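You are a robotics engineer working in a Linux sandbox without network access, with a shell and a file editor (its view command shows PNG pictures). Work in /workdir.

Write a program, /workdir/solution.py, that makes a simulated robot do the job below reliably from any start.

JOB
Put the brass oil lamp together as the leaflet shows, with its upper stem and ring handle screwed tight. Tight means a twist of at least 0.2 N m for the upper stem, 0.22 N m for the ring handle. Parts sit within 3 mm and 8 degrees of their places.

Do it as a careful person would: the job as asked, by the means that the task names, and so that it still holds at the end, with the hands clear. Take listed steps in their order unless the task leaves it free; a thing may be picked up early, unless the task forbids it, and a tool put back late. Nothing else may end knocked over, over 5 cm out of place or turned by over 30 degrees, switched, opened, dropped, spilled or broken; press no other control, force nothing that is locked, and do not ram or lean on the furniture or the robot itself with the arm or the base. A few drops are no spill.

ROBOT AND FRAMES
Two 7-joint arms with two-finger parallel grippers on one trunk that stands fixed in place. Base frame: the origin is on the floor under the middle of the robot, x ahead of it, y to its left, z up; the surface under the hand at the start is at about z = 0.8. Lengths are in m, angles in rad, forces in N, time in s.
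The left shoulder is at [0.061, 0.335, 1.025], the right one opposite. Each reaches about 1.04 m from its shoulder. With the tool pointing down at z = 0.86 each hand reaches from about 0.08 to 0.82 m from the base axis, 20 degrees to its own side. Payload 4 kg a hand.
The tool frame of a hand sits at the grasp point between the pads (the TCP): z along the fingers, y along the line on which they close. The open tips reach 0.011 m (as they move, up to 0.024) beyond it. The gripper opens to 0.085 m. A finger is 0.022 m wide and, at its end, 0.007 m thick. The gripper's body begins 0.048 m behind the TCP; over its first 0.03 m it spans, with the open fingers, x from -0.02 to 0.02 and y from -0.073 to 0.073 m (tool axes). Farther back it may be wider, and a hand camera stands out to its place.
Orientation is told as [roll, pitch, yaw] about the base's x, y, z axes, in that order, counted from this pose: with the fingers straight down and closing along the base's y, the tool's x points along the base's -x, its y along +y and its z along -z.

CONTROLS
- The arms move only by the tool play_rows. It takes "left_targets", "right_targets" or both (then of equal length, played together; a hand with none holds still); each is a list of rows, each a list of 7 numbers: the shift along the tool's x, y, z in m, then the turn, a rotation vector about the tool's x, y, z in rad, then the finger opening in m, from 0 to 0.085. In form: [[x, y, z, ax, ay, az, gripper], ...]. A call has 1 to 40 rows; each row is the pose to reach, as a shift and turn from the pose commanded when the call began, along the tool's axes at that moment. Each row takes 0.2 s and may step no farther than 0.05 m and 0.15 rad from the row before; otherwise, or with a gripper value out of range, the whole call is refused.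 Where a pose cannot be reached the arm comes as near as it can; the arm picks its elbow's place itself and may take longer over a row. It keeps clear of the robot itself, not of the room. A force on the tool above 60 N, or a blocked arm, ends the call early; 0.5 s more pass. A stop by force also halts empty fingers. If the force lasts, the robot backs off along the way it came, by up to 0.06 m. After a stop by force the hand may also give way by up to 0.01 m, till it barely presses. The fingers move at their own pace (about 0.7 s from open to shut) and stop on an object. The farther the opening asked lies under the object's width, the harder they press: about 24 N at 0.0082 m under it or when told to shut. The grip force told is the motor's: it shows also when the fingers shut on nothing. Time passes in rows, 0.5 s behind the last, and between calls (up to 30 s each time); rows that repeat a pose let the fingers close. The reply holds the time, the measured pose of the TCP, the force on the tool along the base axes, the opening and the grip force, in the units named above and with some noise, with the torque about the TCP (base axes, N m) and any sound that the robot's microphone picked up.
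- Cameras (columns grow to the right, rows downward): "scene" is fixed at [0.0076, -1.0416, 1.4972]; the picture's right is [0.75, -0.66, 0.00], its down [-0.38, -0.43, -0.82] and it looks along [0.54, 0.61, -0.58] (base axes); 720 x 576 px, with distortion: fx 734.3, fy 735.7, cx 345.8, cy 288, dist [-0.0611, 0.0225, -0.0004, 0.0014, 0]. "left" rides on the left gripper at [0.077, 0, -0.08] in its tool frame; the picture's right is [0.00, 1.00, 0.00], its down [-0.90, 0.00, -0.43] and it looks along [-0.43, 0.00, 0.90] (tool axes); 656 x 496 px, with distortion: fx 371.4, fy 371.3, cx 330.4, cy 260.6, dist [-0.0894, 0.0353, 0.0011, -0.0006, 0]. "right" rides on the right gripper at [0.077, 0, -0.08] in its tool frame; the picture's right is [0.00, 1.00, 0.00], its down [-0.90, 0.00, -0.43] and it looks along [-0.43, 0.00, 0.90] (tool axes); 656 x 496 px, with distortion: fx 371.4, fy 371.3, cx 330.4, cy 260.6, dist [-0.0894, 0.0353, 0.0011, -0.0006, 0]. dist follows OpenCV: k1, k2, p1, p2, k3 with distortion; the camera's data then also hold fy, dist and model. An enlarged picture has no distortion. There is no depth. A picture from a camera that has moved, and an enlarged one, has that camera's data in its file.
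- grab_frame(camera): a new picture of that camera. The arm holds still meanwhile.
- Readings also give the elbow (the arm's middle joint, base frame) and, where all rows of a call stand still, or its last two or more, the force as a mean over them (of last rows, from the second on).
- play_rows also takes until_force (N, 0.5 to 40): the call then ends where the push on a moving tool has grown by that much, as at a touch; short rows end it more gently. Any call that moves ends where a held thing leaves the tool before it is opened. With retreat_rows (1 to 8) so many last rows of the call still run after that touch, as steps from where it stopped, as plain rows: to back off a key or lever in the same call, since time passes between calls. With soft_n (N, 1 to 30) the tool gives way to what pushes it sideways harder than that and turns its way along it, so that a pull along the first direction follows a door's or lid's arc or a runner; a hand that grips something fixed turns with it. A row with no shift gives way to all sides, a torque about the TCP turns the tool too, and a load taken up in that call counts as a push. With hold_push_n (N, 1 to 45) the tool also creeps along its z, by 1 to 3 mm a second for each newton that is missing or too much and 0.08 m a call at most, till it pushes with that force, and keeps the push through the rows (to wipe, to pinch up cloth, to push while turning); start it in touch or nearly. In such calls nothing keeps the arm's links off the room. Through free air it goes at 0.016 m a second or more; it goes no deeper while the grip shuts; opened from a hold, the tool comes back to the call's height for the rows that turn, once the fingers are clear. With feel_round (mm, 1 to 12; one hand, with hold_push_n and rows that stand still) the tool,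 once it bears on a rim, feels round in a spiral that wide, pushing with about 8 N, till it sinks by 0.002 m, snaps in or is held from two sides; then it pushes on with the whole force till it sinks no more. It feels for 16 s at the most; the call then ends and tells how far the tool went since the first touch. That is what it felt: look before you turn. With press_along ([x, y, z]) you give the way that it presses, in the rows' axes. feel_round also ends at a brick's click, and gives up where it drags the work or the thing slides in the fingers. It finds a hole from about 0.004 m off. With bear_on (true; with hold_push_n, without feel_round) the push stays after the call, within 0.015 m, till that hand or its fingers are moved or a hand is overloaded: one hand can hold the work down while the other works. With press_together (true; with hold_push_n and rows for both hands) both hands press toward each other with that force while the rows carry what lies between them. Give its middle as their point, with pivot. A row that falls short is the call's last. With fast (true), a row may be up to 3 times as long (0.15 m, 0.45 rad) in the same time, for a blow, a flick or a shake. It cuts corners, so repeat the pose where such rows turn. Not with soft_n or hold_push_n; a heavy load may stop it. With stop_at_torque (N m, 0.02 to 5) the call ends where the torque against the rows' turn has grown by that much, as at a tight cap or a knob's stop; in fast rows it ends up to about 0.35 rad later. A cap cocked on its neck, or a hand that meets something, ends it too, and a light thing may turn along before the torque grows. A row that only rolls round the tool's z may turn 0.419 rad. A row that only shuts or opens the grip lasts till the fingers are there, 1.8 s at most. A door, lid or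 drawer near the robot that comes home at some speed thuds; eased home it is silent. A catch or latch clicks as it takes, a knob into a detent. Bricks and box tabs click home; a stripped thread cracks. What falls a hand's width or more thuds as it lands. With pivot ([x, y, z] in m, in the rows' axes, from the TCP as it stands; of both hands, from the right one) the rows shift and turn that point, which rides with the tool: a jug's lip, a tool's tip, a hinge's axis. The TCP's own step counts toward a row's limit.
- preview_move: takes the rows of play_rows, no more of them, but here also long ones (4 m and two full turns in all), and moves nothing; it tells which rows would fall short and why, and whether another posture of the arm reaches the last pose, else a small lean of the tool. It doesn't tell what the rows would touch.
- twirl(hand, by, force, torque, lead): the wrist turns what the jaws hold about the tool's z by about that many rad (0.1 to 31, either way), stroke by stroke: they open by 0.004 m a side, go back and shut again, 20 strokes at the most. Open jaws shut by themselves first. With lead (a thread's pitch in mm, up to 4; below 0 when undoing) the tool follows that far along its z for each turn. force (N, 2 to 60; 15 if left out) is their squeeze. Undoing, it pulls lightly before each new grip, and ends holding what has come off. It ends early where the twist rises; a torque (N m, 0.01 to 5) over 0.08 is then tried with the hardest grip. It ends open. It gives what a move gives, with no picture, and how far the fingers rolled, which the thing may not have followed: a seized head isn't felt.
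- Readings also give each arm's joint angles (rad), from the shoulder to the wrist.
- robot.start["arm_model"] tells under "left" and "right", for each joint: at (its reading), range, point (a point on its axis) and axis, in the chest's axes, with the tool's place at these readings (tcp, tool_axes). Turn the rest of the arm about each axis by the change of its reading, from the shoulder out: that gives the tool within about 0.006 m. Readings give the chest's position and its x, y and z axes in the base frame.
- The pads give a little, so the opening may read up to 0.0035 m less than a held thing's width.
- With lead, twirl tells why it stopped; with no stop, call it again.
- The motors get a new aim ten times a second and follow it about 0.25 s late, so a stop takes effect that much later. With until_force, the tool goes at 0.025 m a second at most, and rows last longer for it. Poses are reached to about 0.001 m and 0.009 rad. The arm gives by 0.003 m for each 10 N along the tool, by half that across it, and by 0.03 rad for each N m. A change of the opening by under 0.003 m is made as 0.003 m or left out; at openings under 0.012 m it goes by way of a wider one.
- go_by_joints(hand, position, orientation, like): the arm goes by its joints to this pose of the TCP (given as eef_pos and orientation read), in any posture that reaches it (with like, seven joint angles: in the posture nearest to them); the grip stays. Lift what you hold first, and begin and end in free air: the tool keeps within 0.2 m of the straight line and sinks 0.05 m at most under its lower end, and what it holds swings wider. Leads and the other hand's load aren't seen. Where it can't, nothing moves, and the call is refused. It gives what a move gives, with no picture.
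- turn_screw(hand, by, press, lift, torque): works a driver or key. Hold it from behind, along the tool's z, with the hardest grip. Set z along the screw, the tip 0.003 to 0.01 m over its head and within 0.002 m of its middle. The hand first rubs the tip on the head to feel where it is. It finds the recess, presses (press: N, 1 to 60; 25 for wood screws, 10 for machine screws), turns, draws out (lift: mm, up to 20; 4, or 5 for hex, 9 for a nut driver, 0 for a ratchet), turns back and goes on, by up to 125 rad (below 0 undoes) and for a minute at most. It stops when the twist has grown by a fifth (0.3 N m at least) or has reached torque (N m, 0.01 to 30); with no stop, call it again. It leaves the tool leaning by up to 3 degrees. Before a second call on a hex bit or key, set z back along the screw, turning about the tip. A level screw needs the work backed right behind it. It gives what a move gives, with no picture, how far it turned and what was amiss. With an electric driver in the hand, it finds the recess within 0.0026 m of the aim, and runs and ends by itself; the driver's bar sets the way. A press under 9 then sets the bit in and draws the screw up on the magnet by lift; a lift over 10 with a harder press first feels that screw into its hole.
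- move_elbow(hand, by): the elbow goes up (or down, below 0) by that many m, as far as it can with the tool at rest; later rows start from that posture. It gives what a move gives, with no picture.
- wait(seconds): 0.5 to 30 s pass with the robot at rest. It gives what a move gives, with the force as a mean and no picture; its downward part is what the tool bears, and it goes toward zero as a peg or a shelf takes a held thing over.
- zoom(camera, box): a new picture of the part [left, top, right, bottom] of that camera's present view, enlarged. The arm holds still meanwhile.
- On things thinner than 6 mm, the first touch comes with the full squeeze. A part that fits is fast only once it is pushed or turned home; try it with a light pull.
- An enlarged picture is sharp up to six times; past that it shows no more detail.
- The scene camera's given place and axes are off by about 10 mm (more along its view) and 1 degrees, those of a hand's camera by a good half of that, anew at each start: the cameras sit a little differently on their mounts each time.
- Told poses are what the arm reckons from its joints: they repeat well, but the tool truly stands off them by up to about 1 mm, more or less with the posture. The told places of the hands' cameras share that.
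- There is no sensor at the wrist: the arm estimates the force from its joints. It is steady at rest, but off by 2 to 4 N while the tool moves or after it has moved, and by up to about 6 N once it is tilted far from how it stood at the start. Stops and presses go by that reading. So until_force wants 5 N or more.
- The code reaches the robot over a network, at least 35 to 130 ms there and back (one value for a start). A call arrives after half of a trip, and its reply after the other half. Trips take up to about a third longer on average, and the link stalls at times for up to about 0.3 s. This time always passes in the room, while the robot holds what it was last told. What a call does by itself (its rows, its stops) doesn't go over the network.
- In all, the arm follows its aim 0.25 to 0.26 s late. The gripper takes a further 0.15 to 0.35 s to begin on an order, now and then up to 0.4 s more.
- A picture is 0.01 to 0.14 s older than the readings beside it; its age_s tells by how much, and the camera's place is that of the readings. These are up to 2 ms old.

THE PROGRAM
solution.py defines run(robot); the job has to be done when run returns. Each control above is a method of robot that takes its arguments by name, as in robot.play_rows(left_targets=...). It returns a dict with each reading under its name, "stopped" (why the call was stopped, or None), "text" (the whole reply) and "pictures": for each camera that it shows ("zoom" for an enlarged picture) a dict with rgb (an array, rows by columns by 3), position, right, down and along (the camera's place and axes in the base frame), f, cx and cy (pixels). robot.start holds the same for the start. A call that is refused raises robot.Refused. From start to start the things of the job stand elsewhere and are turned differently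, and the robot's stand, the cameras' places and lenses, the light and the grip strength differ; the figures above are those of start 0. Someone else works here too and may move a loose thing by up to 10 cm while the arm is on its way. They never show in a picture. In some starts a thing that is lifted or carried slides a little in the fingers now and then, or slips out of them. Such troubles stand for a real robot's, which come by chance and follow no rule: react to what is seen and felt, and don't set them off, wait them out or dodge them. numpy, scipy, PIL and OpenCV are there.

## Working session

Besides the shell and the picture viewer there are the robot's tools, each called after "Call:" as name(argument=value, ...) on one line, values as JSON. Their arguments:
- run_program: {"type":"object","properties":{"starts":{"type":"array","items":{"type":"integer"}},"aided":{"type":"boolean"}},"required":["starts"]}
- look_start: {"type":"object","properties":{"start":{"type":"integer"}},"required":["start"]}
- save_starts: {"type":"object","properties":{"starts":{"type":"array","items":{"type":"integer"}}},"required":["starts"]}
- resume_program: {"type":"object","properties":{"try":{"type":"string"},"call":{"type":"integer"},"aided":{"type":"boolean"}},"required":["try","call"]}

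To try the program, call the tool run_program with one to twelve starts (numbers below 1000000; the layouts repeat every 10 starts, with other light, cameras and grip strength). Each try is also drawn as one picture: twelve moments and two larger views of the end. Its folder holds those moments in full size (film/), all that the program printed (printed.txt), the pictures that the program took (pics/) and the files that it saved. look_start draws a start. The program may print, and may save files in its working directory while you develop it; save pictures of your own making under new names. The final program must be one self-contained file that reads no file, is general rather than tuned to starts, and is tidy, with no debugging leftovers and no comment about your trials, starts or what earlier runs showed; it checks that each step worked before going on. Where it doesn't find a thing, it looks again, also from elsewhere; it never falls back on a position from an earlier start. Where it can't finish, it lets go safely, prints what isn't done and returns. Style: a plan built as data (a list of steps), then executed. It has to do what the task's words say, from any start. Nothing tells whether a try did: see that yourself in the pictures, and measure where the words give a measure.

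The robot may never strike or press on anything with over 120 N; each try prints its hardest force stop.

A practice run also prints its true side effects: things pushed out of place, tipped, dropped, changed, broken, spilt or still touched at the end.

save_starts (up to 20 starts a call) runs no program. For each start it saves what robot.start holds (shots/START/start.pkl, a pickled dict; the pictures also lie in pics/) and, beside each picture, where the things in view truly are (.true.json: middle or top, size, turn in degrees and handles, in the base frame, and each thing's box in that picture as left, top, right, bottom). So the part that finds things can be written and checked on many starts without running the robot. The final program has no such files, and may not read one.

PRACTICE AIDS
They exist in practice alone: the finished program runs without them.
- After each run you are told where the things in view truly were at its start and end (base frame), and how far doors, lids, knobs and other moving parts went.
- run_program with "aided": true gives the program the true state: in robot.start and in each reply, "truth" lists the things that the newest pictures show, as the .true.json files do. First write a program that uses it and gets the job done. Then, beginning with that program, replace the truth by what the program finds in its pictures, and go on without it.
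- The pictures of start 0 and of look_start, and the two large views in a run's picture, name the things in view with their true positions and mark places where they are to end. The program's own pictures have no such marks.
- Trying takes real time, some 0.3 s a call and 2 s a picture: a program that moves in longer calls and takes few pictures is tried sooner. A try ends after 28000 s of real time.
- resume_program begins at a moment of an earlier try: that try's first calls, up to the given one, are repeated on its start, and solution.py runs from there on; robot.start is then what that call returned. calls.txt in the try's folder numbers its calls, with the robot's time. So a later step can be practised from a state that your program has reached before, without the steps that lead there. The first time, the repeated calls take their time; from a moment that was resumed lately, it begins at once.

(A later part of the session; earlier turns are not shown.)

View /workdir/tmp/o.png

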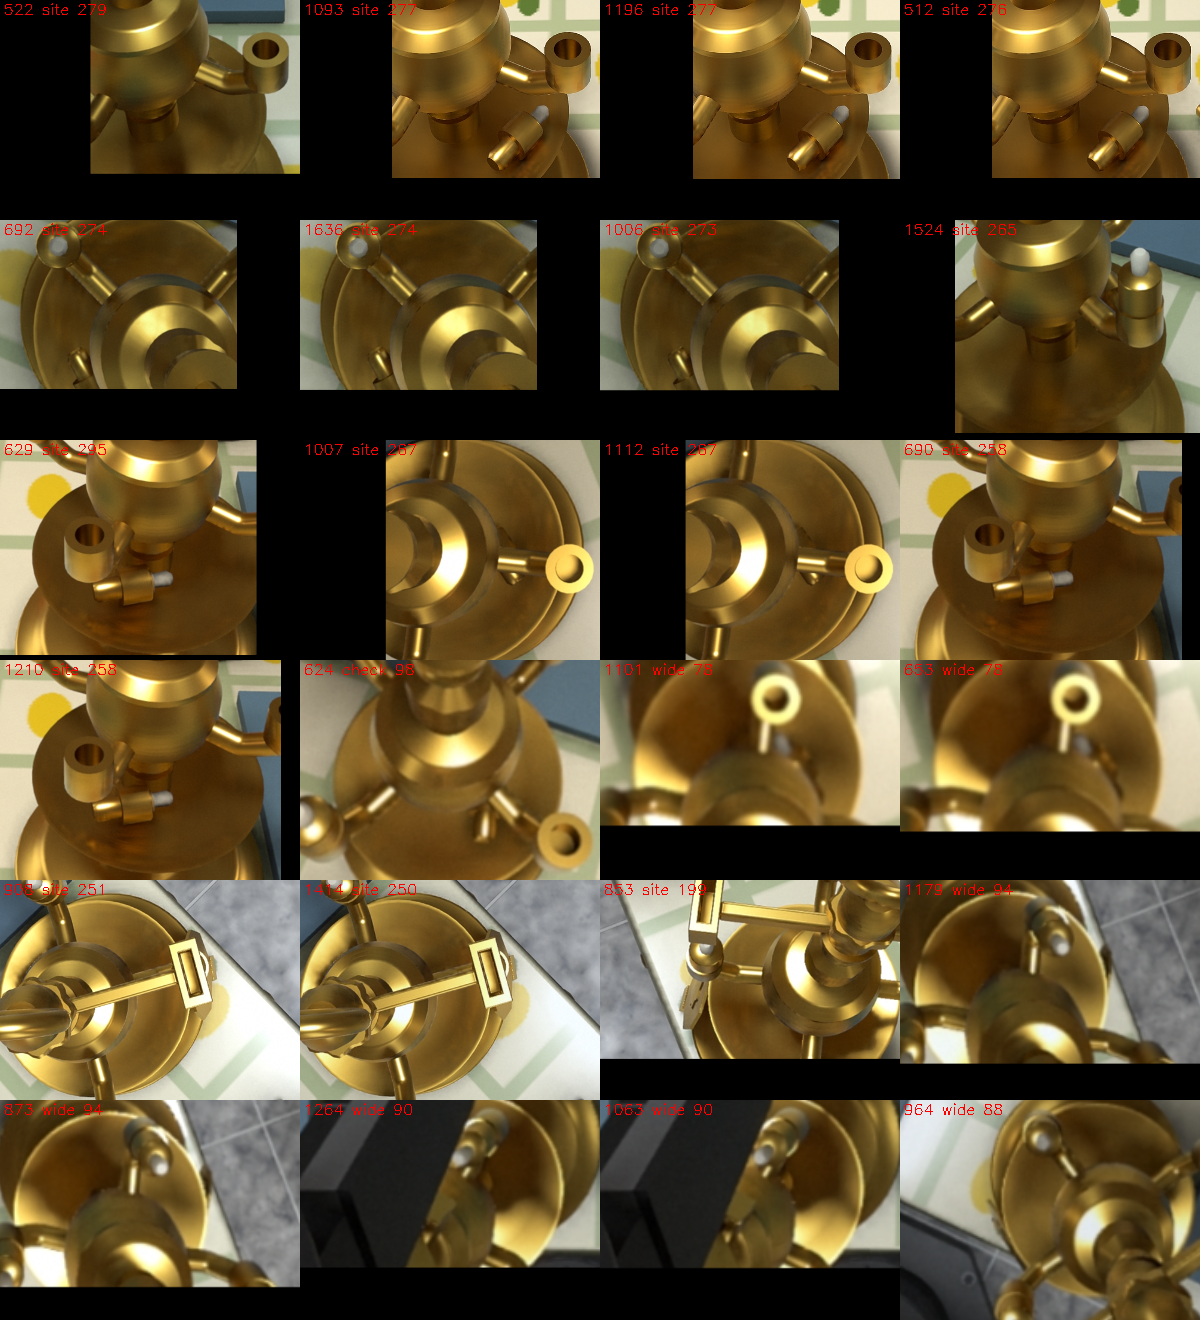

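```bash
cd /workdir && cat src/k_grasp.py; cat tmp/ed.py
```

```text
# ---------------------------------------------------------------- ways to hold a part

PAD_HALF, PAD_LENGTH, PAD_CORNER = 10.8 * MM, 37 * MM, 5.25 * MM
# Grips on a shade that has fallen flat: width and height in mm, turn of the closing line from across it in degrees, cost.
SHADE_EDGES = ((15, 3.5, 0, 0.0), (53.4, 49.5, 0, 0.8), (72.5, 36.25, 90, 1.0), (72.5, 36.25, -90, 1.0))


def on_pad(x, z):
    """How far inside the pad's outline a place lies, with z counted from the fingertip."""
    side, end = np.abs(x) - PAD_HALF + PAD_CORNER, z + PAD_CORNER
    out = np.hypot(np.maximum(side, 0), np.maximum(end, 0)) + np.minimum(np.maximum(side, end), 0)
    return np.minimum(PAD_CORNER - out, PAD_LENGTH + z)


@dataclass
class Holds:
    """Tool poses in a part's frame with the widths held and how poor each is; any of turns may be applied to them."""
    poses: np.ndarray
    widths: np.ndarray
    costs: np.ndarray
    turns: np.ndarray

    def __getitem__(self, some):
        return Holds(self.poses[some], self.widths[some], self.costs[some], self.turns)

    def fitting(self, kind):
        """Those with which nothing but the pads comes near the part, the best first."""
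        fits, openings = np.zeros(len(self.poses), bool), np.ceil(self.widths / MM) * MM + 3 * MM
        for opening in np.unique(openings):
            fits[openings == opening] = hand_room(self.poses[openings == opening], opening, kind.shape.cloud(2.5 * MM), 2 * MM) > 1 * MM
        return self[fits][np.argsort(self.costs[fits])]


def look_alikes(kind, steps=24):
    """The turns of a sort of part that make no difference to a grip."""
    count = kind.turns or steps
    turns = spin(np.arange(count) * 2 * np.pi / count)
    return np.r_[turns, turns @ pose(np.diag([1.0, -1.0, -1.0]), UP * kind.height)] if kind.flips else turns


def as_resting(thing):
    """The look-alike of a thing's pose that comes nearest to one of its sort's resting rotations."""
    poses = thing.T @ look_alikes(thing.kind, 360)
    return poses[(poses[:, 2, :3] @ np.array(resting(thing.kind))[:, 2].T).max(1).argmax()]


@functools.cache
def grasps(kind, rough=False):
    """The holds by a sort of part's listed grips, from all sides."""
    rows, offsets = [], MM * np.array(list(itertools.product((-8, -5, -2.5, 0, 2.5, 5, 8), (2, 3.5, 5.5, 8, 13))))
    for (width, closing, low, high), pitch in itertools.product([*kind.grips, *kind.rough_grips * rough], range(-120, 181, 5)):
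        tip, spots = fingertip(width * MM), np.outer(np.linspace(low, high, 5) * MM, UP)
        middle = pose(rot(UP * (closing - 90) * DEG) @ TOOL_DOWN @ rot(pitch * DEG * EY), spots[2])
        for across, depth in offsets[pitch % 2::2]:
            G = middle @ pose(p=(across, 0, depth - tip))
            x, _, z = apply(inv(G), spots).T
            margins = on_pad(x, z - tip)
            touch = ramp(margins, 0, 4.5 * MM).mean()
            if touch > 0.35 and (rough or margins.max() > 3 * MM):
                cost = 2.5 * (1 - touch) + ramp(margins.max(), 5.5 * MM, 3 * MM) + 10 * abs(across) + 0.25 * min(abs(pitch - 44) * DEG, 1.5)
                rows.append((G, width * MM, cost))
    return Holds(*map(np.array, zip(*rows)), look_alikes(kind)).fitting(kind)


@functools.cache
def edge_grasps():
    """The holds by a shade's edges with which the pads reach just past its faces."""
    rows = []
    for (width, height, turn, cost), pitch, depth in itertools.product(SHADE_EDGES, range(-160, 161, 5), (2.4, 3.2, 4.2, 6)):
        R = rot(turn * DEG * EX) @ TOOL_DOWN @ rot(pitch * DEG * EY)
        down = R[0] * np.sign(R[0, 2])
        lowest = (np.clip(4 * down[0], -1, 1) * (PAD_HALF - PAD_CORNER), 0, fingertip(width * MM) - PAD_CORNER) + PAD_CORNER * down
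        rows.append((pose(R, height * MM * UP) @ pose(p=depth * MM * down - lowest), width * MM, cost + 8 / depth + 0.3 * abs(down[0])))
    return Holds(*map(np.array, zip(*rows)), look_alikes(SHADE)).fitting(SHADE)


def pinches(thing, batches, count=1000):
    """Holds from above for a thing as it lies, wherever the two pads meet it squarely; good enough to shift it."""
    chance, T, shape = np.random.default_rng(0), as_resting(thing), thing.kind.shape
    points, found = shape.cloud(max(1.5 * MM, shape.radius / 20)).astype(np.float32), []
    for _ in range(batches):
        yaw, tilt, across, depth = chance.uniform((0, -50 * DEG, -9 * MM, 2 * MM), (2 * np.pi, 70 * DEG, 9 * MM, 12 * MM), (count, 4)).T
        lean = rot(np.outer(chance.normal(0, 7 * DEG, count), EX))
        tips = inv(T) @ tool_pose(apply(T, chance.choice(points, count)), yaw, tilt) @ pose(lean, np.c_[across, 0 * yaw, depth])
        x, y, z = np.moveaxis((points - tips[:, None, :3, 3].astype(np.float32)) @ tips[:, :3, :3].astype(np.float32), 2, 0)
        margin = on_pad(x, z)
        ends, margins, centres = [], [], []
        for side in (y, -y):
            ends.append(np.where(margin > 0, side, -1).max(1))
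            touched = (margin > 0) & (side > ends[-1][:, None] - 0.3 * MM)
            margins.append(np.where(touched, margin, 0).max(1))
            centres.append(np.c_[(x * touched).sum(1), (z * touched).sum(1)] / np.maximum(touched.sum(1), 1)[:, None])
        widths, margins = sum(ends), np.minimum(*margins)
        skew = np.linalg.norm(centres[0] - centres[1], axis=1) / np.maximum(widths, 5 * MM)
        good = (margins > 2 * MM) & (skew < 0.25) & (widths > 3.5 * MM) & (widths < WIDE_OPEN - 6 * MM)
        shift = np.c_[0 * yaw, (ends[0] - ends[1]) / 2, -fingertip(np.clip(widths, 0, WIDE_OPEN))]
        found.append([part[good] for part in (tips @ pose(p=shift), widths, 1.5 + 4 * skew + 2 * ramp(margins, 6 * MM, 2 * MM))])
    return Holds(*map(np.concatenate, zip(*found)), np.eye(4)[None]).fitting(thing.kind)


# ---------------------------------------------------------------- choosing how to take a part and put it down

BACK_OFF = np.array([8, 18, 30, 45]) * MM
OVER_GROUND, BESIDE_THINGS = 0.8 * MM, 1.5 * MM
ON_GROUND = -2.2 * MM  # a flat thing is only caught with the fingertips resting on the table


@dataclass
class Goal:
    """Poses at which a part is held, how far it goes straight up from them, and a cost for the tool's poses there."""
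    poses: np.ndarray
    rise: float
    cost: callable = lambda tools: 0.0


@dataclass
class Stance:
    """How the hand stands at a part: it comes or goes open by way of back, and laden by way of above."""
    cost: float
    tool: np.ndarray
    part: np.ndarray
    opening: float
    back: np.ndarray
    above: np.ndarray
    q_back: np.ndarray
    q_above: np.ndarray


class Stances:
    """All the ways in which one arm can hold a part at a goal."""

    def __init__(self, bench, arm, thing, goal, holds, widths):
        self.bench, self.arm, self.kind, poses = bench, arm, thing.kind, goal.poses
        self.poses, self.rise, self.widths = poses, goal.rise, widths
        self.tools, self.floor = poses @ holds[:, None], ON_GROUND if thing.kind is SHADE else OVER_GROUND
        middles = (poses @ pose(p=thing.kind.shape.middle))[:, :3, 3]
        lowest = np.array([(tools[:, 2, :3] @ self.corners(n).T).min(1) + tools[:, 2, 3] for n, tools in enumerate(self.tools)])
        free = lowest > bench.ground(middles, -0.015) + self.floor
        _, first, group = np.unique(np.c_[holds[:, :3, :3].reshape(-1, 9), widths].round(3) + 0.0, True, True, axis=0)
        reach = np.full((len(first), len(poses)), np.inf)
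        np.minimum.at(reach, group.ravel(), np.where(free, 0, np.inf))
        for some in np.array_split(np.argwhere(reach == 0), 1 + reach.size // 2000):
            reach[tuple(some.T)] = self.reaches(self.tools[first[some[:, 0]], some[:, 1]])[1].min(1) if len(some) else 0
        self.rough = np.where(free, reach[group.ravel()] + goal.cost(self.tools), np.inf)
        self.bound = self.rough.min(1)
        points = np.concatenate([bench.cloud([thing]), Space.of_arm(arm.other, arm.other.rest, Space.MARGIN)])
        away = cKDTree(middles).query(points)[0]
        self.points = np.r_[points[away < 0.08], thin_out(points[(away >= 0.08) & (away < 0.45)], 8 * MM)]
        self.tree = cKDTree(self.points)
        self.found = {}

    def corners(self, n):
        return hand_corners(round(self.widths[n] + 2 * MM, 3))

    def reaches(self, tools):
        """Postures for tool poses with their costs; those that the arm has failed to get to cost more."""
        q, low = self.arm.chain.postures(tools)
        high = self.arm.chain.postures(shifted(tools, UP * self.rise))[1]
        shunned = sum(2 * ramp(effort(q, other), 1.0, 0.3) for other in self.arm.shunned)
        across = 3 * ramp(SIDE[self.arm.hand] * tools[:, 1:2, 3], -0.15, -0.35)
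        return q, (low + high) / 2 + 0.08 * effort(q, self.arm.q) + across + shunned

    def best(self, n):
        """The best stance with the n-th hold, or None."""
        if n not in self.found:
            self.found[n] = self.search(n)
        return self.found[n]

    def search(self, n):
        options = np.argsort(self.rough[n])[:min(40, np.isfinite(self.rough[n]).sum())]
        clear = self.bench.above_ground(self.tools[n, options], self.corners(n))
        options, clear = options[clear > self.floor], clear[clear > self.floor]
        room = hand_room(self.tools[n, options], self.widths[n] + 6 * MM, self.points, 10 * MM)
        costs = np.where(room > BESIDE_THINGS, self.rough[n, options] + ramp(clear, 3.5 * MM, OVER_GROUND) ** 2, np.inf)
        bounds, best = costs + self.cramped(room), None
        for k in np.argsort(bounds)[:4]:
            if bounds[k] < (best.cost if best else np.inf):
                stance = self.checked(n, options[k], costs[k])
                best = stance if stance and (not best or stance.cost < best.cost) else best
        return best

    @staticmethod
    def cramped(room):
        return ramp(room, 10 * MM, BESIDE_THINGS) ** 2

    def follow(self, q, tools):
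        """The postures along these tool poses if they are easy and free, else None."""
        chain = self.arm.chain
        path = chain.follow(q, tools)
        if path is None or np.isinf(chain.strain(path)).any():
            return None
        return path if self.tree.query(chain.spine(path), distance_upper_bound=0.08)[0].min() > 0.07 else None

    def checked(self, n, k, base_cost):
        tool, width = self.tools[n, k], self.widths[n]
        above = shifted(tool, np.outer(np.linspace(0, self.rise, 2 + int(self.rise / 0.015)), UP))
        laden = hand_room(above, width, self.points, 10 * MM).min()
        (q,), (costs,) = self.reaches(tool[None])
        paths = (self.follow(start, above[[0, len(above) // 2, -1]]) for start in q[np.argsort(costs)[:min(3, np.isfinite(costs).sum())]])
        rising = next((path for path in paths if path is not None), None) if laden > BESIDE_THINGS else None
        if rising is None:
            return None
        own, best = apply(self.poses[k], self.kind.shape.cloud(3 * MM)), None
        ways = [(-tool[:3, 2], 0.0), (UP, 0.1)]
        ways += [(tool[:3, 0], 0.5), (-tool[:3, 0], 0.5)] if self.rise == 0 else []
        for spare, (way, extra) in itertools.product((18 * MM, 11 * MM, 6 * MM), ways):
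            cost = base_cost + extra + 0.7 * ramp(spare, 18 * MM, 6 * MM) ** 2
            if best and cost + self.cramped(laden) >= best.cost:
                continue
            opening, back = min(width + spare, WIDE_OPEN), shifted(tool, np.outer(np.r_[0, BACK_OFF], way))
            room = min(hand_room(back, opening, self.points, 10 * MM).min(), hand_room(back[1:], opening, own, 3 * MM).min() * 4,
                       self.bench.above_ground(back, hand_corners(opening)).min() * 10, laden)
            cost += self.cramped(room)
            leaving = self.follow(rising[0], back[-1:]) if room > BESIDE_THINGS and not (best and cost >= best.cost) else None
            if leaving is not None:
                best = Stance(cost, tool, self.poses[k], opening, back[-1], above[-1], leaving[-1], rising[-1])
        return best


@dataclass
class Transfer:
    cost: float
    arm: Arm
    thing: Thing
    hold: np.ndarray
    width: float
    pick: Stance
    place: Stance


def plan_transfer(bench, arm, thing, holds, goals, beat=np.inf):
    """The best way for one arm to take a thing by one of these holds to one of these goals, or None."""
    T = as_resting(thing)
    lever = np.cross(T[2, :3], thing.kind.shape.cloud(3 * MM).mean(0) - (holds.poses @ pose(p=0.012 * UP))[:, :3, 3])
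    costs = holds.costs + np.linalg.norm(lever, axis=1) / 0.05 * (abs(T[2, 2]) < 0.8 or len(holds.turns) == 1)
    tried = sum((holds.poses[:, :3, :3] * hold[:3, :3]).sum((1, 2)) > 1 + 2 * np.cos(30 * DEG)
                for kind, hand, hold in bench.tried if kind is thing.kind and hand == arm.hand)
    costs = costs + 0.6 * tried ** 3
    picks, best = Stances(bench, arm, thing, Goal(T @ holds.turns, 0.035), holds.poses, holds.widths), None
    for goal in goals:
        some = [n for n in np.nonzero(costs + picks.bound < beat)[0] if picks.found.get(n, True)]
        if not some:
            break
        places = Stances(bench, arm, thing, goal, holds.poses[some], holds.widths[some])
        bound = (costs + picks.bound)[some] + places.bound
        for m in np.argsort(bound):
            if bound[m] >= beat:
                break
            n = some[m]
            pick = picks.best(n)
            place = pick and costs[n] + pick.cost + places.bound[m] < beat and places.best(m)
            cost = costs[n] + pick.cost + place.cost + 0.15 * max(effort(pick.q_above, place.q_above) - 1.5, 0) if place else np.inf
            if cost < beat:
                best = Transfer(cost, arm, thing, holds.poses[n], holds.widths[n], pick, place)
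                beat = 0.9 * best.cost - 0.1
    return best
def sub(path, a, b):
    path = "/workdir/src/" + path + ".py"
    s = open(path).read()
    assert s.count(a) == 1, (path, s.count(a), a)
    open(path, "w").write(s.replace(a, b))
def cut(path, first, upto, new):
    """replace from the text `first` up to (not including) `upto` (None = the end)"""
    path = "/workdir/src/" + path + ".py"
    s = open(path).read()
    assert s.count(first) == 1, (path, s.count(first), first)
    i = s.index(first); j = len(s) if upto is None else s.index(upto, i + 1)
    open(path, "w").write(s[:i] + new + s[j:])
```

```bash
cd /workdir && ls && wc -l src/*.py && ls tmp | tail -30 && ls runs | tail -12
```

```text
__pycache__
build.sh
dev.py
lg.py
lg.sh
mont.py
pics
raw.sh
runs
shots
solution.py
src
start0
tmp
truths.py
xb.sh
    93 src/a_math.py
    78 src/b_shapes.py
   184 src/c_parts.py
    62 src/d_view.py
   153 src/e_fit.py
    97 src/f_chain.py
   159 src/g_arm.py
   233 src/h_bench.py
   238 src/i_survey.py
   232 src/j_find.py
   258 src/k_grasp.py
    78 src/l_moves.py
   148 src/m_look.py
   461 src/n_handle.py
    61 src/o_place.py
   272 src/p_steps.py
    65 src/q_run.py
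    99 src/x_dev.py
  2971 total
x1.py
x10.py
x11.py
x12.py
x2.py
x3.py
x4.py
x5.py
x6.py
x7.py
x8.py
x9.py
xlib.py
y0.py
y1.py
y10.py
y11.py
y12.py
y2.py
y20.py
y21.py
y22.py
y23.py
y3.py
y4.py
y5.py
y6.py
y7.py
y8.py
y9.py
071_start108
071_start109
072_start110
072_start111
072_start112
072_start113
072_start114
072_start115
072_start116
072_start117
072_start118
072_start119
```

```bash
cd /workdir && cat src/n_handle.py
```

```text
# ---------------------------------------------------------------- measuring parts in the hand and on the lamp

SWELL = 0.3 * MM
IN_HAND = (1.5 * MM, 0.6 * MM, 1.5 * MM, 0.015, 0.1, 0.015)
SEATED = (1.5 * MM, 1.5 * MM, 1.5 * MM, 0.04, 0.04, 0.05)
SLIDES = np.array([pose(rot(EY * turn), (x, 0, z)) for x, z, turn in itertools.product((-7 * MM, 0, 7 * MM), (0, 8 * MM), (-0.25, 0, 0.25))])


def standing(thing, shift=2.5 * MM, rise=1 * MM):
    """A guess at a thing that can only have shifted and turned on its spot."""
    return Guess(*thing.body, (shift, shift, rise, 1e-4, 1e-4, 0.1 if thing.kind.turns else 1e-4), swell=SWELL)


def twists(thing):
    """Poses to which a standing thing may have been turned."""
    turns = np.arange(0.15, np.pi / thing.kind.turns, 0.15) if thing.kind.turns else ()
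    return [thing.T @ spin(side * turn) for turn in turns for side in (1, -1)]


def fit_again(guess, starts, views, others, drifts):
    """The guess, or one fitted from another of these starts that the pictures bear out clearly better."""
    best = guess
    for T in starts if guess.support < 0.5 else ():
        other = replace(guess, T=T)
        fit([other], views, others, (5, 3, 1.5, 0.8), drifts)
        best = other if other.support > max(best.support, guess.support + 0.08) and other.shown.sum() > 0.5 * guess.shown.sum() else best
    return best


def departure(before, thing, after):
    """How far a thing's surface has gone from one pose to another, at the most."""
    points = thing.kind.shape.cloud(6 * MM)
    if not thing.kind.turns:
        after = after @ spin(-heading(inv(before) @ after))
    return np.linalg.norm(apply(after, points) - apply(before, points), axis=1).max()


def line_up(bench, arm, held, views):
    """Slides the lamp and the second camera to where two views show its larger parts; a thin rod alone is easily mistaken."""
    parts = [part for part in bench.things if part not in bench.loose and part.kind in (FOOT, PAN, FONT, LID, STEM, BAR)]
    guesses = [standing(part, 0.6 * MM, 0.7 * MM) for part in parts]
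    others = [*bench.bodies([arm.load, *parts]), arm.body, arm.other.body]
    _, drift, slid = fit([held, *guesses], views, others, (5, 3, 1.5, 0.8), (0.0, 2 * MM), 2 * MM)
    note("line up", slid / MM, drift / MM, [guess.support for guess in guesses])  # dev
    if any(guess.clear for guess in guesses):
        bench.slide_lamp(slid)
        views[1].T = shifted(views[1].T, -drift)


def sight(bench, arm, host, mouth):
    """Measures with both cameras how the held thing sits in the fingers and where its host stands.

    Gives the larger change, or None if the pictures don't show the thing.
    """
    thing, stood = arm.load, host.T
    views = [zoom_on(eye, np.r_[thing.corners, mouth + 0.012 * np.r_[np.eye(3), -np.eye(3)]], 4 * MM) for eye in (arm, arm.other)]
    [keep(v, "sight", kind=thing.kind.name, T=thing.T, tool=arm.T, host=host.kind.name, H=host.T, others=[(t.kind.name, t.T) for t in bench.things if t not in (thing, host)]) for v in views]  # dev
    held, drifts = Guess(*thing.body, IN_HAND, arm.T, SWELL), (0.0, 1.5 * MM)
    if host.kind is not FONT:
        line_up(bench, arm, held, views)
    lamp, others = standing(host, 1 * MM, 0.7 * MM), [*bench.bodies([thing, host]), arm.body, arm.other.body]
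    fit([held, lamp], views, others, (4, 2.5, 1.5, 0.8, 0.5), drifts)
    if min(held.support, lamp.support) < 0.5:
        note("poor sight", held.borne / held.shown, lamp.borne / lamp.shown)  # dev
        held = fit_again(held, arm.T @ SLIDES @ arm.hold, views, [*others, host.body], drifts)
        lamp = fit_again(lamp, twists(host), views, [*others, (held.shape, held.T)], drifts)
        fit([held, lamp], views, others, (2.5, 1.5, 0.8, 0.5), drifts)
    D = inv(arm.T) @ held.T @ inv(thing.T) @ arm.T  # dev
    note("sight", thing.kind.name, held.borne / held.shown, D[:3, 3] / MM, rotvec(D[:3, :3]) / DEG, "lamp", lamp.borne / lamp.shown, (lamp.shown / MM).round(), (lamp.T - host.T)[:3, 3] / MM, heading(lamp.T @ inv(host.T)) / DEG)  # dev
    if lamp.shown.sum() > 30 * MM and lamp.support < 0.3:
        withdraw(arm)
        check_seats(bench, {eye.hand: eye for eye in (arm, arm.other)}, [host])
        raise Trouble(f"the {host.kind.name} is not where it was")
    if not held.clear:
        return None
    stands = lamp.T if lamp.clear else host.T
    change = max(departure(thing.T, thing, held.T), departure(stood, host, stands))
    arm.hold, thing.T = inv(arm.T) @ held.T, held.T
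    bench.slide_lamp((stands - host.T)[:3, 3])
    bench.move(host, stands)
    return change


def astray(bench, arms, things, views):
    """Measures the lamp in these views; gives the things that they don't show in their seats, with how much they show of each."""
    hosts, hands = [thing.host for thing in things], [arm.body for arm in arms.values()]
    shown = [thing for thing in dict.fromkeys([*bench.done.values(), *things]) if thing in things or (thing and thing in hosts)]
    bearers = [thing for thing in shown if thing in hosts or thing.kind in (FOOT, FONT, BAR)]

    def fitted():
        guesses = {thing: standing(thing, 0.4 * MM) if thing in bearers else Guess(*thing.body, SEATED, swell=SWELL) for thing in shown}
        slid = fit(list(guesses.values()), views, bench.bodies(shown) + hands, (4, 2.5, 1.5, 0.8), 1.5 * MM, 2.5 * MM)[-1]
        note("slid", slid / MM)  # dev
        bench.slide_lamp(slid * any(guesses[thing].clear for thing in bearers))
        return guesses

    guesses = fitted()
    for thing in bearers:
        guess = fit_again(guesses[thing], twists(thing), views, bench.bodies([thing]) + hands, 1.5 * MM)
        if guess.clear and departure(thing.T, thing, guess.T) > 3 * MM:
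            note("shoved", thing.kind.name, (guess.T - thing.T)[:3, 3] / MM, heading(guess.T @ inv(thing.T)) / DEG)  # dev
            bench.move(thing, guess.T)
            guesses = fitted()
    [keep(v, "check", others=[(t.kind.name, t.T) for t in bench.things], fitted=[(t.kind.name, g.T) for t, g in guesses.items()]) for v in views]  # dev
    doubtful = {}
    for thing, guess in guesses.items():
        off = apply(guess.T, thing.kind.shape.middle) - thing.middle
        note("check", thing.kind.name, guess.borne / guess.shown, (guess.shown / MM).round(), off / MM, rotvec(guess.T[:3, :3] @ thing.T[:3, :3].T) / DEG)  # dev
        if guess.clear and thing in bearers:
            bench.move(thing, guess.T)
        if thing in things and not (guess.clear and (thing in bearers or np.linalg.norm(off[:2]) < 4 * MM) and abs(off[2]) < 2.8 * MM):
            doubtful[thing] = guess.shown.max()
    return doubtful


def check_seats(bench, arms, needed):
    """Checks that these parts sit on the lamp, and so do the loosely held ones in sight; looks closer where in doubt."""
    things = [thing for thing in bench.things if thing in needed or (thing.host and thing.kind in (WICK, BAR, SHADE))]
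    views = [zoom_on(arm, np.concatenate([thing.corners for thing in things]), 15 * MM) for arm in arms.values()]
    sites = {thing: Site(thing.middle, thing.kind.shape.radius + 0.025, [thing.kind])
             for thing, shown in astray(bench, arms, things, views).items() if thing in needed or shown > 45 * MM}
    examine(bench, arms, list(sites.values()))
    for thing, site in sites.items():
        thing.lost = not site.views or bool(astray(bench, arms, [thing], site.views))
    lost = [thing.kind.name for thing in sites if thing.lost]
    if lost:
        raise Trouble(f"not in its seat: {', '.join(lost)}")


# ---------------------------------------------------------------- taking and putting down

SINKING = 26 * MM  # how far a part may slide down in the fingers and still be held


def creep(arm, goal, pace, force):
    """Goes straight to a pose by so much a row; tells whether a touch stopped it."""
    return arm.line(goal, pace, until_force=force)


def withdraw(arm):
    """Draws a hand straight out of a tight place: upward with its load, or else open and the way it came."""
    stance, arm.stance = arm.stance, None
    if stance and arm.load:
        arm.line(shifted(arm.T, (stance.above - arm.T)[2, 3] * UP), 0.008)
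    elif stance:
        arm.fingers(stance.opening)
        arm.line(shifted(arm.T, (stance.back - stance.tool)[:3, 3]), 0.012)


def reach_round(bench, arm, thing, stance, eyes, rise):
    """Brings the open fingers round a thing, after a last look at it."""
    if not arm.other.stance:
        make_way(bench, arm.other)
    arm.fingers(stance.opening)
    travel(bench, arm, stance.q_back)
    arm.line(stance.back)
    guess, views = standing(thing, rise=rise), [zoom_on(eye, thing.corners) for eye in eyes]
    [keep(v, "close", kind=thing.kind.name, T=thing.T) for v in views]  # dev
    guess.slack = (*guess.slack[:5], 0.1 if thing.kind.turns or thing.T[2, 2] < 0.99 else 1e-4)
    fit([guess], views, bench.bodies([thing]) + fingers_in(views[0]), (4, 2.5, 1.5, 0.8), (0.0, 1.5 * MM)[:len(views)])
    change, moved = guess.T @ inv(thing.T), departure(thing.T, thing, guess.T)
    note("pick", thing.kind.name, arm.hand, guess.borne / guess.shown, (guess.shown / MM).round(), (apply(change, thing.middle) - thing.middle) / MM, heading(change) / DEG)  # dev
    if guess.clear:
        bench.move(thing, guess.T)
    elif thing.host:
        check_seats(bench, {eye.hand: eye for eye in eyes}, [thing])
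    else:
        thing.lost = True
    if not guess.clear or moved > 6 * MM:
        raise Trouble(f"the {thing.kind.name} is not where it was")
    arm.line(change @ stance.back)
    arm.stance = stance
    if creep(arm, change @ stance.tool, 5 * MM, 12):
        thing.lost = not thing.host
        raise Trouble(f"the fingers met something on the way to the {thing.kind.name}")


def put_straight_down(bench, arm):
    """Lowers what an arm holds till it touches something, and lets go."""
    start = arm.T
    creep(arm, shifted(start, (bench.table - arm.load.corners[:, 2].min()) * UP), 3 * MM, 7)
    arm.load = None
    arm.fingers(arm.gap + 10 * MM)
    arm.line(shifted(arm.T, (start - arm.T)[:3, 3]))


def pick(bench, transfer):
    arm, thing, stance = transfer.arm, transfer.thing, transfer.pick
    bench.tried.append((thing.kind, arm.hand, transfer.hold))
    reach_round(bench, arm, thing, stance, [arm], 0.2 * MM)
    arm.fingers(0)
    note("gripped", arm.gap / MM, transfer.width / MM, arm.read("finger_force"))  # dev
    if abs(arm.gap - transfer.width) > 4.5 * MM:
        thing.lost = True
        raise Trouble(f"the fingers missed the {thing.kind.name}")
    arm.load, arm.hold = thing, inv(stance.tool) @ stance.part
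    arm.origin, gap = arm.T @ arm.hold, arm.gap
    if arm.other.load is thing:
        arm.origin = arm.other.origin
        let_go(arm.other)
    withdraw(arm)
    if abs(arm.gap - gap) > 1.8 * MM:
        thing.lost = True
        put_straight_down(bench, arm)
        raise Trouble(f"the {thing.kind.name} has slid in the fingers")


def let_go(arm):
    arm.load = None
    withdraw(arm)


def glide(bench, arm, goal):
    """Carries a heavy load to a pose slowly and level, so that it does not swing; tells whether there was such a way."""
    space = Space(bench, arm)
    for rise in (0.0, 0.03, 0.06):
        corners = [arm.T, shifted(arm.T, ((goal - arm.T)[2, 3] + rise) * UP), shifted(goal, rise * UP), goal]
        tools = np.concatenate([between(a, b, 6 * MM, 0.04) for a, b in zip(corners, corners[1:])])
        path = arm.chain.follow(arm.q, tools)
        if path is not None and np.isfinite(arm.chain.strain(path)).all() and space.room(path).min() > 6 * MM:
            note("glide", rise)  # dev
            arm.rows(tools)
            return True
    return False


def carry(bench, arm, stance):
    make_way(bench, arm.other)
    if not (arm.load.kind is FOOT and glide(bench, arm, stance.above)):
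        travel(bench, arm, stance.q_above)
        arm.line(stance.above)


def come_down(bench, arm, stance):
    """Carries a part to the lamp, the last of the way straight down and by touch, since it may have sunk in the fingers."""
    higher = shifted(stance.above, SINKING * UP)
    path = arm.chain.follow(stance.q_above, between(stance.above, higher, 0.015))
    reached = path is not None and np.isfinite(arm.chain.strain(path)).all()
    start = replace(stance, above=higher, q_above=path[-1]) if reached else stance
    note("come down", reached)  # dev
    carry(bench, arm, start)
    arm.stance = start
    creep(arm, stance.above, 5 * MM, 7)


def set_down(bench, arm, stance):
    """Carries the held thing to a place on the table, lowers it till it rests there and lets go."""
    carry(bench, arm, stance)
    arm.stance = stance
    creep(arm, shifted(stance.part @ inv(arm.hold), -1 * MM * UP), 2 * MM, 7)
    arm.load.T = stance.part
    let_go(arm)


def stance_with_load(bench, arm, goal):
    """The best way to put down at a goal what an arm holds, as it holds it; or None."""
    return Stances(bench, arm, arm.load, goal, inv(arm.hold)[None], [arm.gap]).best(0)


# ---------------------------------------------------------------- sliding a part into its seat

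def poor_sight(tools):
    """A cost for tool poses whose camera looks upward, or along the line on which the other hand's camera looks."""
    along = tools[..., :3, :3] @ unit(-CAMERA[:3, 3])
    return ramp(np.abs(along[..., 1]), 0.65, 0.9) + 0.6 * ramp(along[..., 2], -0.1, 0.3)


def showing_pose(bench, arm, mouth):
    """The nearest free pose beside the present one at which the held thing does not hide mouth from the hand's camera."""
    own = np.r_[apply(arm.hold, arm.load.kind.shape.cloud(3 * MM)), finger_shape(round(arm.gap / MM)).cloud(3 * MM)]
    ways = spin(np.arange(12) * np.pi / 6)[:, :3, 0]
    space = Space(bench, arm)
    for T in shifted(arm.T, np.concatenate([[np.zeros(3)], *(ways * r for r in np.arange(0.01, 0.09, 0.006))])):
        local = apply(inv(T), mouth) - CAMERA[:3, 3]
        if angle_between(own - CAMERA[:3, 3], local).min() * np.linalg.norm(local) > 11 * MM:
            path = arm.chain.follow(arm.q, between(arm.T, T, 0.015))
            if path is not None and space.room(path).min() > 5 * MM:
                return T
    return arm.T


def feel_for_mouth(arm):
    """Has a part that bears on the rim of its seat feel round for the way in; tells whether it sank."""
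    height = arm.T[2, 3]
    arm.play(np.zeros((2, 6)), hold_push_n=5, feel_round=3, press_along=(-arm.T[2, :3]).tolist())
    note("felt", (arm.T[2, 3] - height) / MM)  # dev
    return arm.T[2, 3] < height - 2 * MM


def slide_in(arm, stance, tool, depth, short):
    """Lowers the held part by depth towards the tool pose at which it is seated, stopping short of it; tells whether it went in."""
    arm.line(shifted(tool, (depth + 10 * MM) * UP), 0.01)
    arm.stance = stance
    arm.line(shifted(tool, (depth + 4 * MM) * UP), 2 * MM)
    note("over", (arm.T - tool)[:3, 3] / MM - (0, 0, depth / MM + 4))  # dev
    touched = creep(arm, shifted(tool, max(depth - 8 * MM, short) * UP), 1 * MM, 6)
    note("entry", touched, (arm.T - tool)[:3, 3] / MM - (0, 0, depth / MM))  # dev
    if touched and arm.load.kind is SHADE:
        keep(arm.other.zoom(arm.load.T[:3, 3], 0.03), "watch")  # dev
        touched = not feel_for_mouth(arm)
        tool = shifted(tool, (arm.T - tool)[:3, 3] * (1, 1, 0))
    if not touched and (arm.T - tool)[2, 3] > short + 1 * MM:
        touched = creep(arm, shifted(tool, short * UP), 3 * MM if depth > 20 * MM else 1 * MM, 10)
        note("slide", touched, (arm.T - tool)[:3, 3] / MM)  # dev
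    keep(arm.other.zoom(arm.load.middle, 0.04), "watch")  # dev
    height = (arm.T - tool)[2, 3]
    return height < short + 4 * MM and not (touched and height > depth - 4 * MM)


# ---------------------------------------------------------------- screwing

PITCH, THREAD_TURNS, WRIST_RANGE = 1.25 * MM, 4.0, 5.98


@dataclass
class Brace:
    """How the free hand holds the lamp from the side.

    grips: (place in mm, width in mm, heading from which the hand comes in degrees).
    """
    kind: Kind
    grips: list


@dataclass
class Thread:
    """How a part is screwed. Lengths are in mm, twists in N m.

    width: what the pads hold; span: what the open fingers turn round; height: the TCP's over the part's underside;
    pace: the roll in each row while the part runs free; first_stroke: the roll with which it is started in one go.
    """
    width: float
    span: float
    height: float
    pace: float
    least_twist: float
    most_twist: float
    brace: Brace
    first_stroke: float = 0.0


class Winder:
    """A hand that stands over a threaded part with its open fingers round it, and follows it down to its seat."""

    def __init__(self, arm, thing, thread, seat):
        self.arm, self.thing, self.thread = arm, thing, thread
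        self.axis, self.lowest = arm.T[:2, 3], seat[2] + thread.height * MM

    @property
    def turns_left(self):
        return THREAD_TURNS - self.thing.wound

    def roll_back(self, angle):
        """Rolls the open hand back and brings it over the part's middle again."""
        self.arm.roll(-angle, 0.4)
        self.arm.line(pose(self.arm.T[:3, :3], (*self.axis, self.lowest + PITCH * max(self.turns_left, 0))))

    def twist(self, grip, by, pace, limit):
        """Grips, rolls clockwise (or back, if by is below 0) and opens again; tells whether a twist of limit stopped the roll."""
        arm = self.arm
        arm.fingers(grip)
        if abs(arm.gap - self.thread.width * MM) > 4.5 * MM:
            raise Trouble("the fingers have lost the part that they turn")
        start, left = arm.T, arm.roll_left
        stopped = arm.roll(by, pace, stop_at_torque=limit)
        turned = left - arm.roll_left
        turned += wrap(heading(start @ inv(arm.T)) - turned)
        self.thing.wound += turned / (2 * np.pi)
        if abs(turned - np.pi) < 0.75:
            self.axis = (start + arm.T)[:2, 3] / 2
        moment, gap, force, z = arm.read("moment")[2], arm.gap, arm.read("finger_force"), arm.T[2, 3]  # dev
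        arm.fingers(arm.stance.opening)
        note("wring", by, limit, stopped, turned, "twist", moment - arm.read("moment")[2], self.axis / MM, (z - self.lowest) / MM, "wound", self.thing.wound, gap / MM, force)  # dev
        spy(arm)  # dev
        return stopped

    def stroke(self, grip, by, pace, limit):
        """Twists as far as the wrist lets it, after rolling back if need be."""
        if self.arm.roll_left < min(by + 0.4, np.pi - 0.3):
            self.roll_back(np.pi)
        return self.twist(grip, min(by, self.arm.roll_left - 0.35), pace, limit)

    def start_on(self):
        """Gives the first turn without letting go: till the thread has taken, a fresh touch can shake the wick holders out."""
        arm, longest = self.arm, self.thread.first_stroke
        for _ in range(3):
            if arm.roll_left < WRIST_RANGE - 0.1:
                self.roll_back(WRIST_RANGE - arm.roll_left)
        by = next((by for by in longest - np.arange(5) * 0.15 if arm.can_roll(by)), arm.roll_left - 0.35)
        note("left", arm.roll_left, by)  # dev
        self.twist(0.0, by, self.thread.pace, 1.0)

    def ease(self):
        """Undoes the part by a quarter turn if it has been wound home before."""
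        if self.turns_left < 0.3:
            self.thing.wound = THREAD_TURNS
            self.stroke(0.0, -np.pi / 2, 0.04, 2 * self.thread.most_twist)

    def holds(self, twist):
        """Gives a short turn with the hardest grip; tells whether the part stood up to this twist."""
        return self.stroke(0.0, 0.6, 0.03, twist)

    def tighten(self):
        """Turns a seated part as tight as the pads can without harm; tells whether that is well over what is needed."""
        enough, most = self.thread.least_twist + 0.05, self.thread.most_twist
        return self.holds(enough) and (self.holds(most) or (self.turns_left < -0.15 and self.holds(enough)))

    def wind_home(self):
        """Turns the part by half turns with a light grip till it seats, then tightens it; tells whether it got tight.

        The arm's estimate of the twist wanders, so a stop counts only near the thread's end or if it comes again and again.
        """
        thread, stalls = self.thread, 0
        for _ in range(24):
            before = self.turns_left
            stopped = self.stroke((thread.width - 3) * MM, np.pi, thread.pace, thread.least_twist + 0.05)
            stalls = stalls + 1 if before - self.turns_left < 0.05 else 0
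            if (self.turns_left < (0.2 if stopped else -0.1) or stalls > 2) and self.tighten():
                return True
        return False


def bracing(bench, arm, brace, winding):
    """The best stance in which an arm can brace the lamp clear of a hand that rolls at the pose winding, or None."""
    thing, rows = bench.part(brace.kind), []
    for (place, width, side), tilt in itertools.product(brace.grips, (-45, -60, -75, 70, 80, 90, 100)):
        tips = tool_pose(np.multiply(place, MM), side * DEG + np.pi * (tilt > 0), tilt * DEG)
        rows.append((tips @ pose(p=(6 * MM - fingertip(width * MM)) * UP), width * MM, abs(abs(tilt) - 90) / 90 + abs(side) / 300))
    holds = Holds(*map(np.array, zip(*rows)), look_alikes(thing.kind)).fitting(thing.kind)
    swept = np.concatenate([apply(winding @ turn, hand_corners(0.055)) for turn in spin(np.arange(72) * 5 * DEG)])
    holds = holds[hand_room(thing.T @ holds.poses, 0.04, swept) > 8 * MM]
    stances = Stances(bench, arm, thing, Goal(thing.T @ holds.turns, 0.0), holds.poses, holds.widths + 3 * MM)
    found = [replace(stance, cost=stance.cost + cost) for n, cost in enumerate(holds.costs) if (stance := stances.best(n))]
    return min(found, key=lambda stance: stance.cost, default=None)


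def hold_still(bench, arm, brace):
    """Has a hand hold a part of the lamp so that it neither rattles nor turns along; tells whether there was a way to."""
    stance = bracing(bench, arm, brace, arm.other.T)
    note("steady", stance and (stance.cost, stance.tool[:3, 2], stance.tool[2, 0], stance.opening))  # dev
    if stance:
        reach_round(bench, arm, bench.part(brace.kind), stance, [arm], 0.2 * MM)
        arm.fingers(0)
        note("braced", arm.gap / MM, arm.read("finger_force"), arm.read("force"))  # dev
    return bool(stance)


def bar_skew(bench):
    """By how much the bar is turned from the nearest two of the font's arms."""
    return wrap(4 * heading(bench.part(BAR).T @ inv(bench.part(FONT).T))) / 4


def line_up_bar(bench, arm):
    """Has the hand that holds the bar turn it in line with the font's arms."""
    bar, start = bench.part(BAR), arm.T
    note("skew", bar_skew(bench) / DEG)  # dev
    turns = spin(np.linspace(0, -bar_skew(bench), 2 + int(abs(bar_skew(bench)) / 0.03))[1:])
    arm.rows(bar.T @ turns @ inv(bar.T) @ start, until_force=8)
    bench.move(bar, bar.T @ spin(heading(arm.T @ inv(start))))
```

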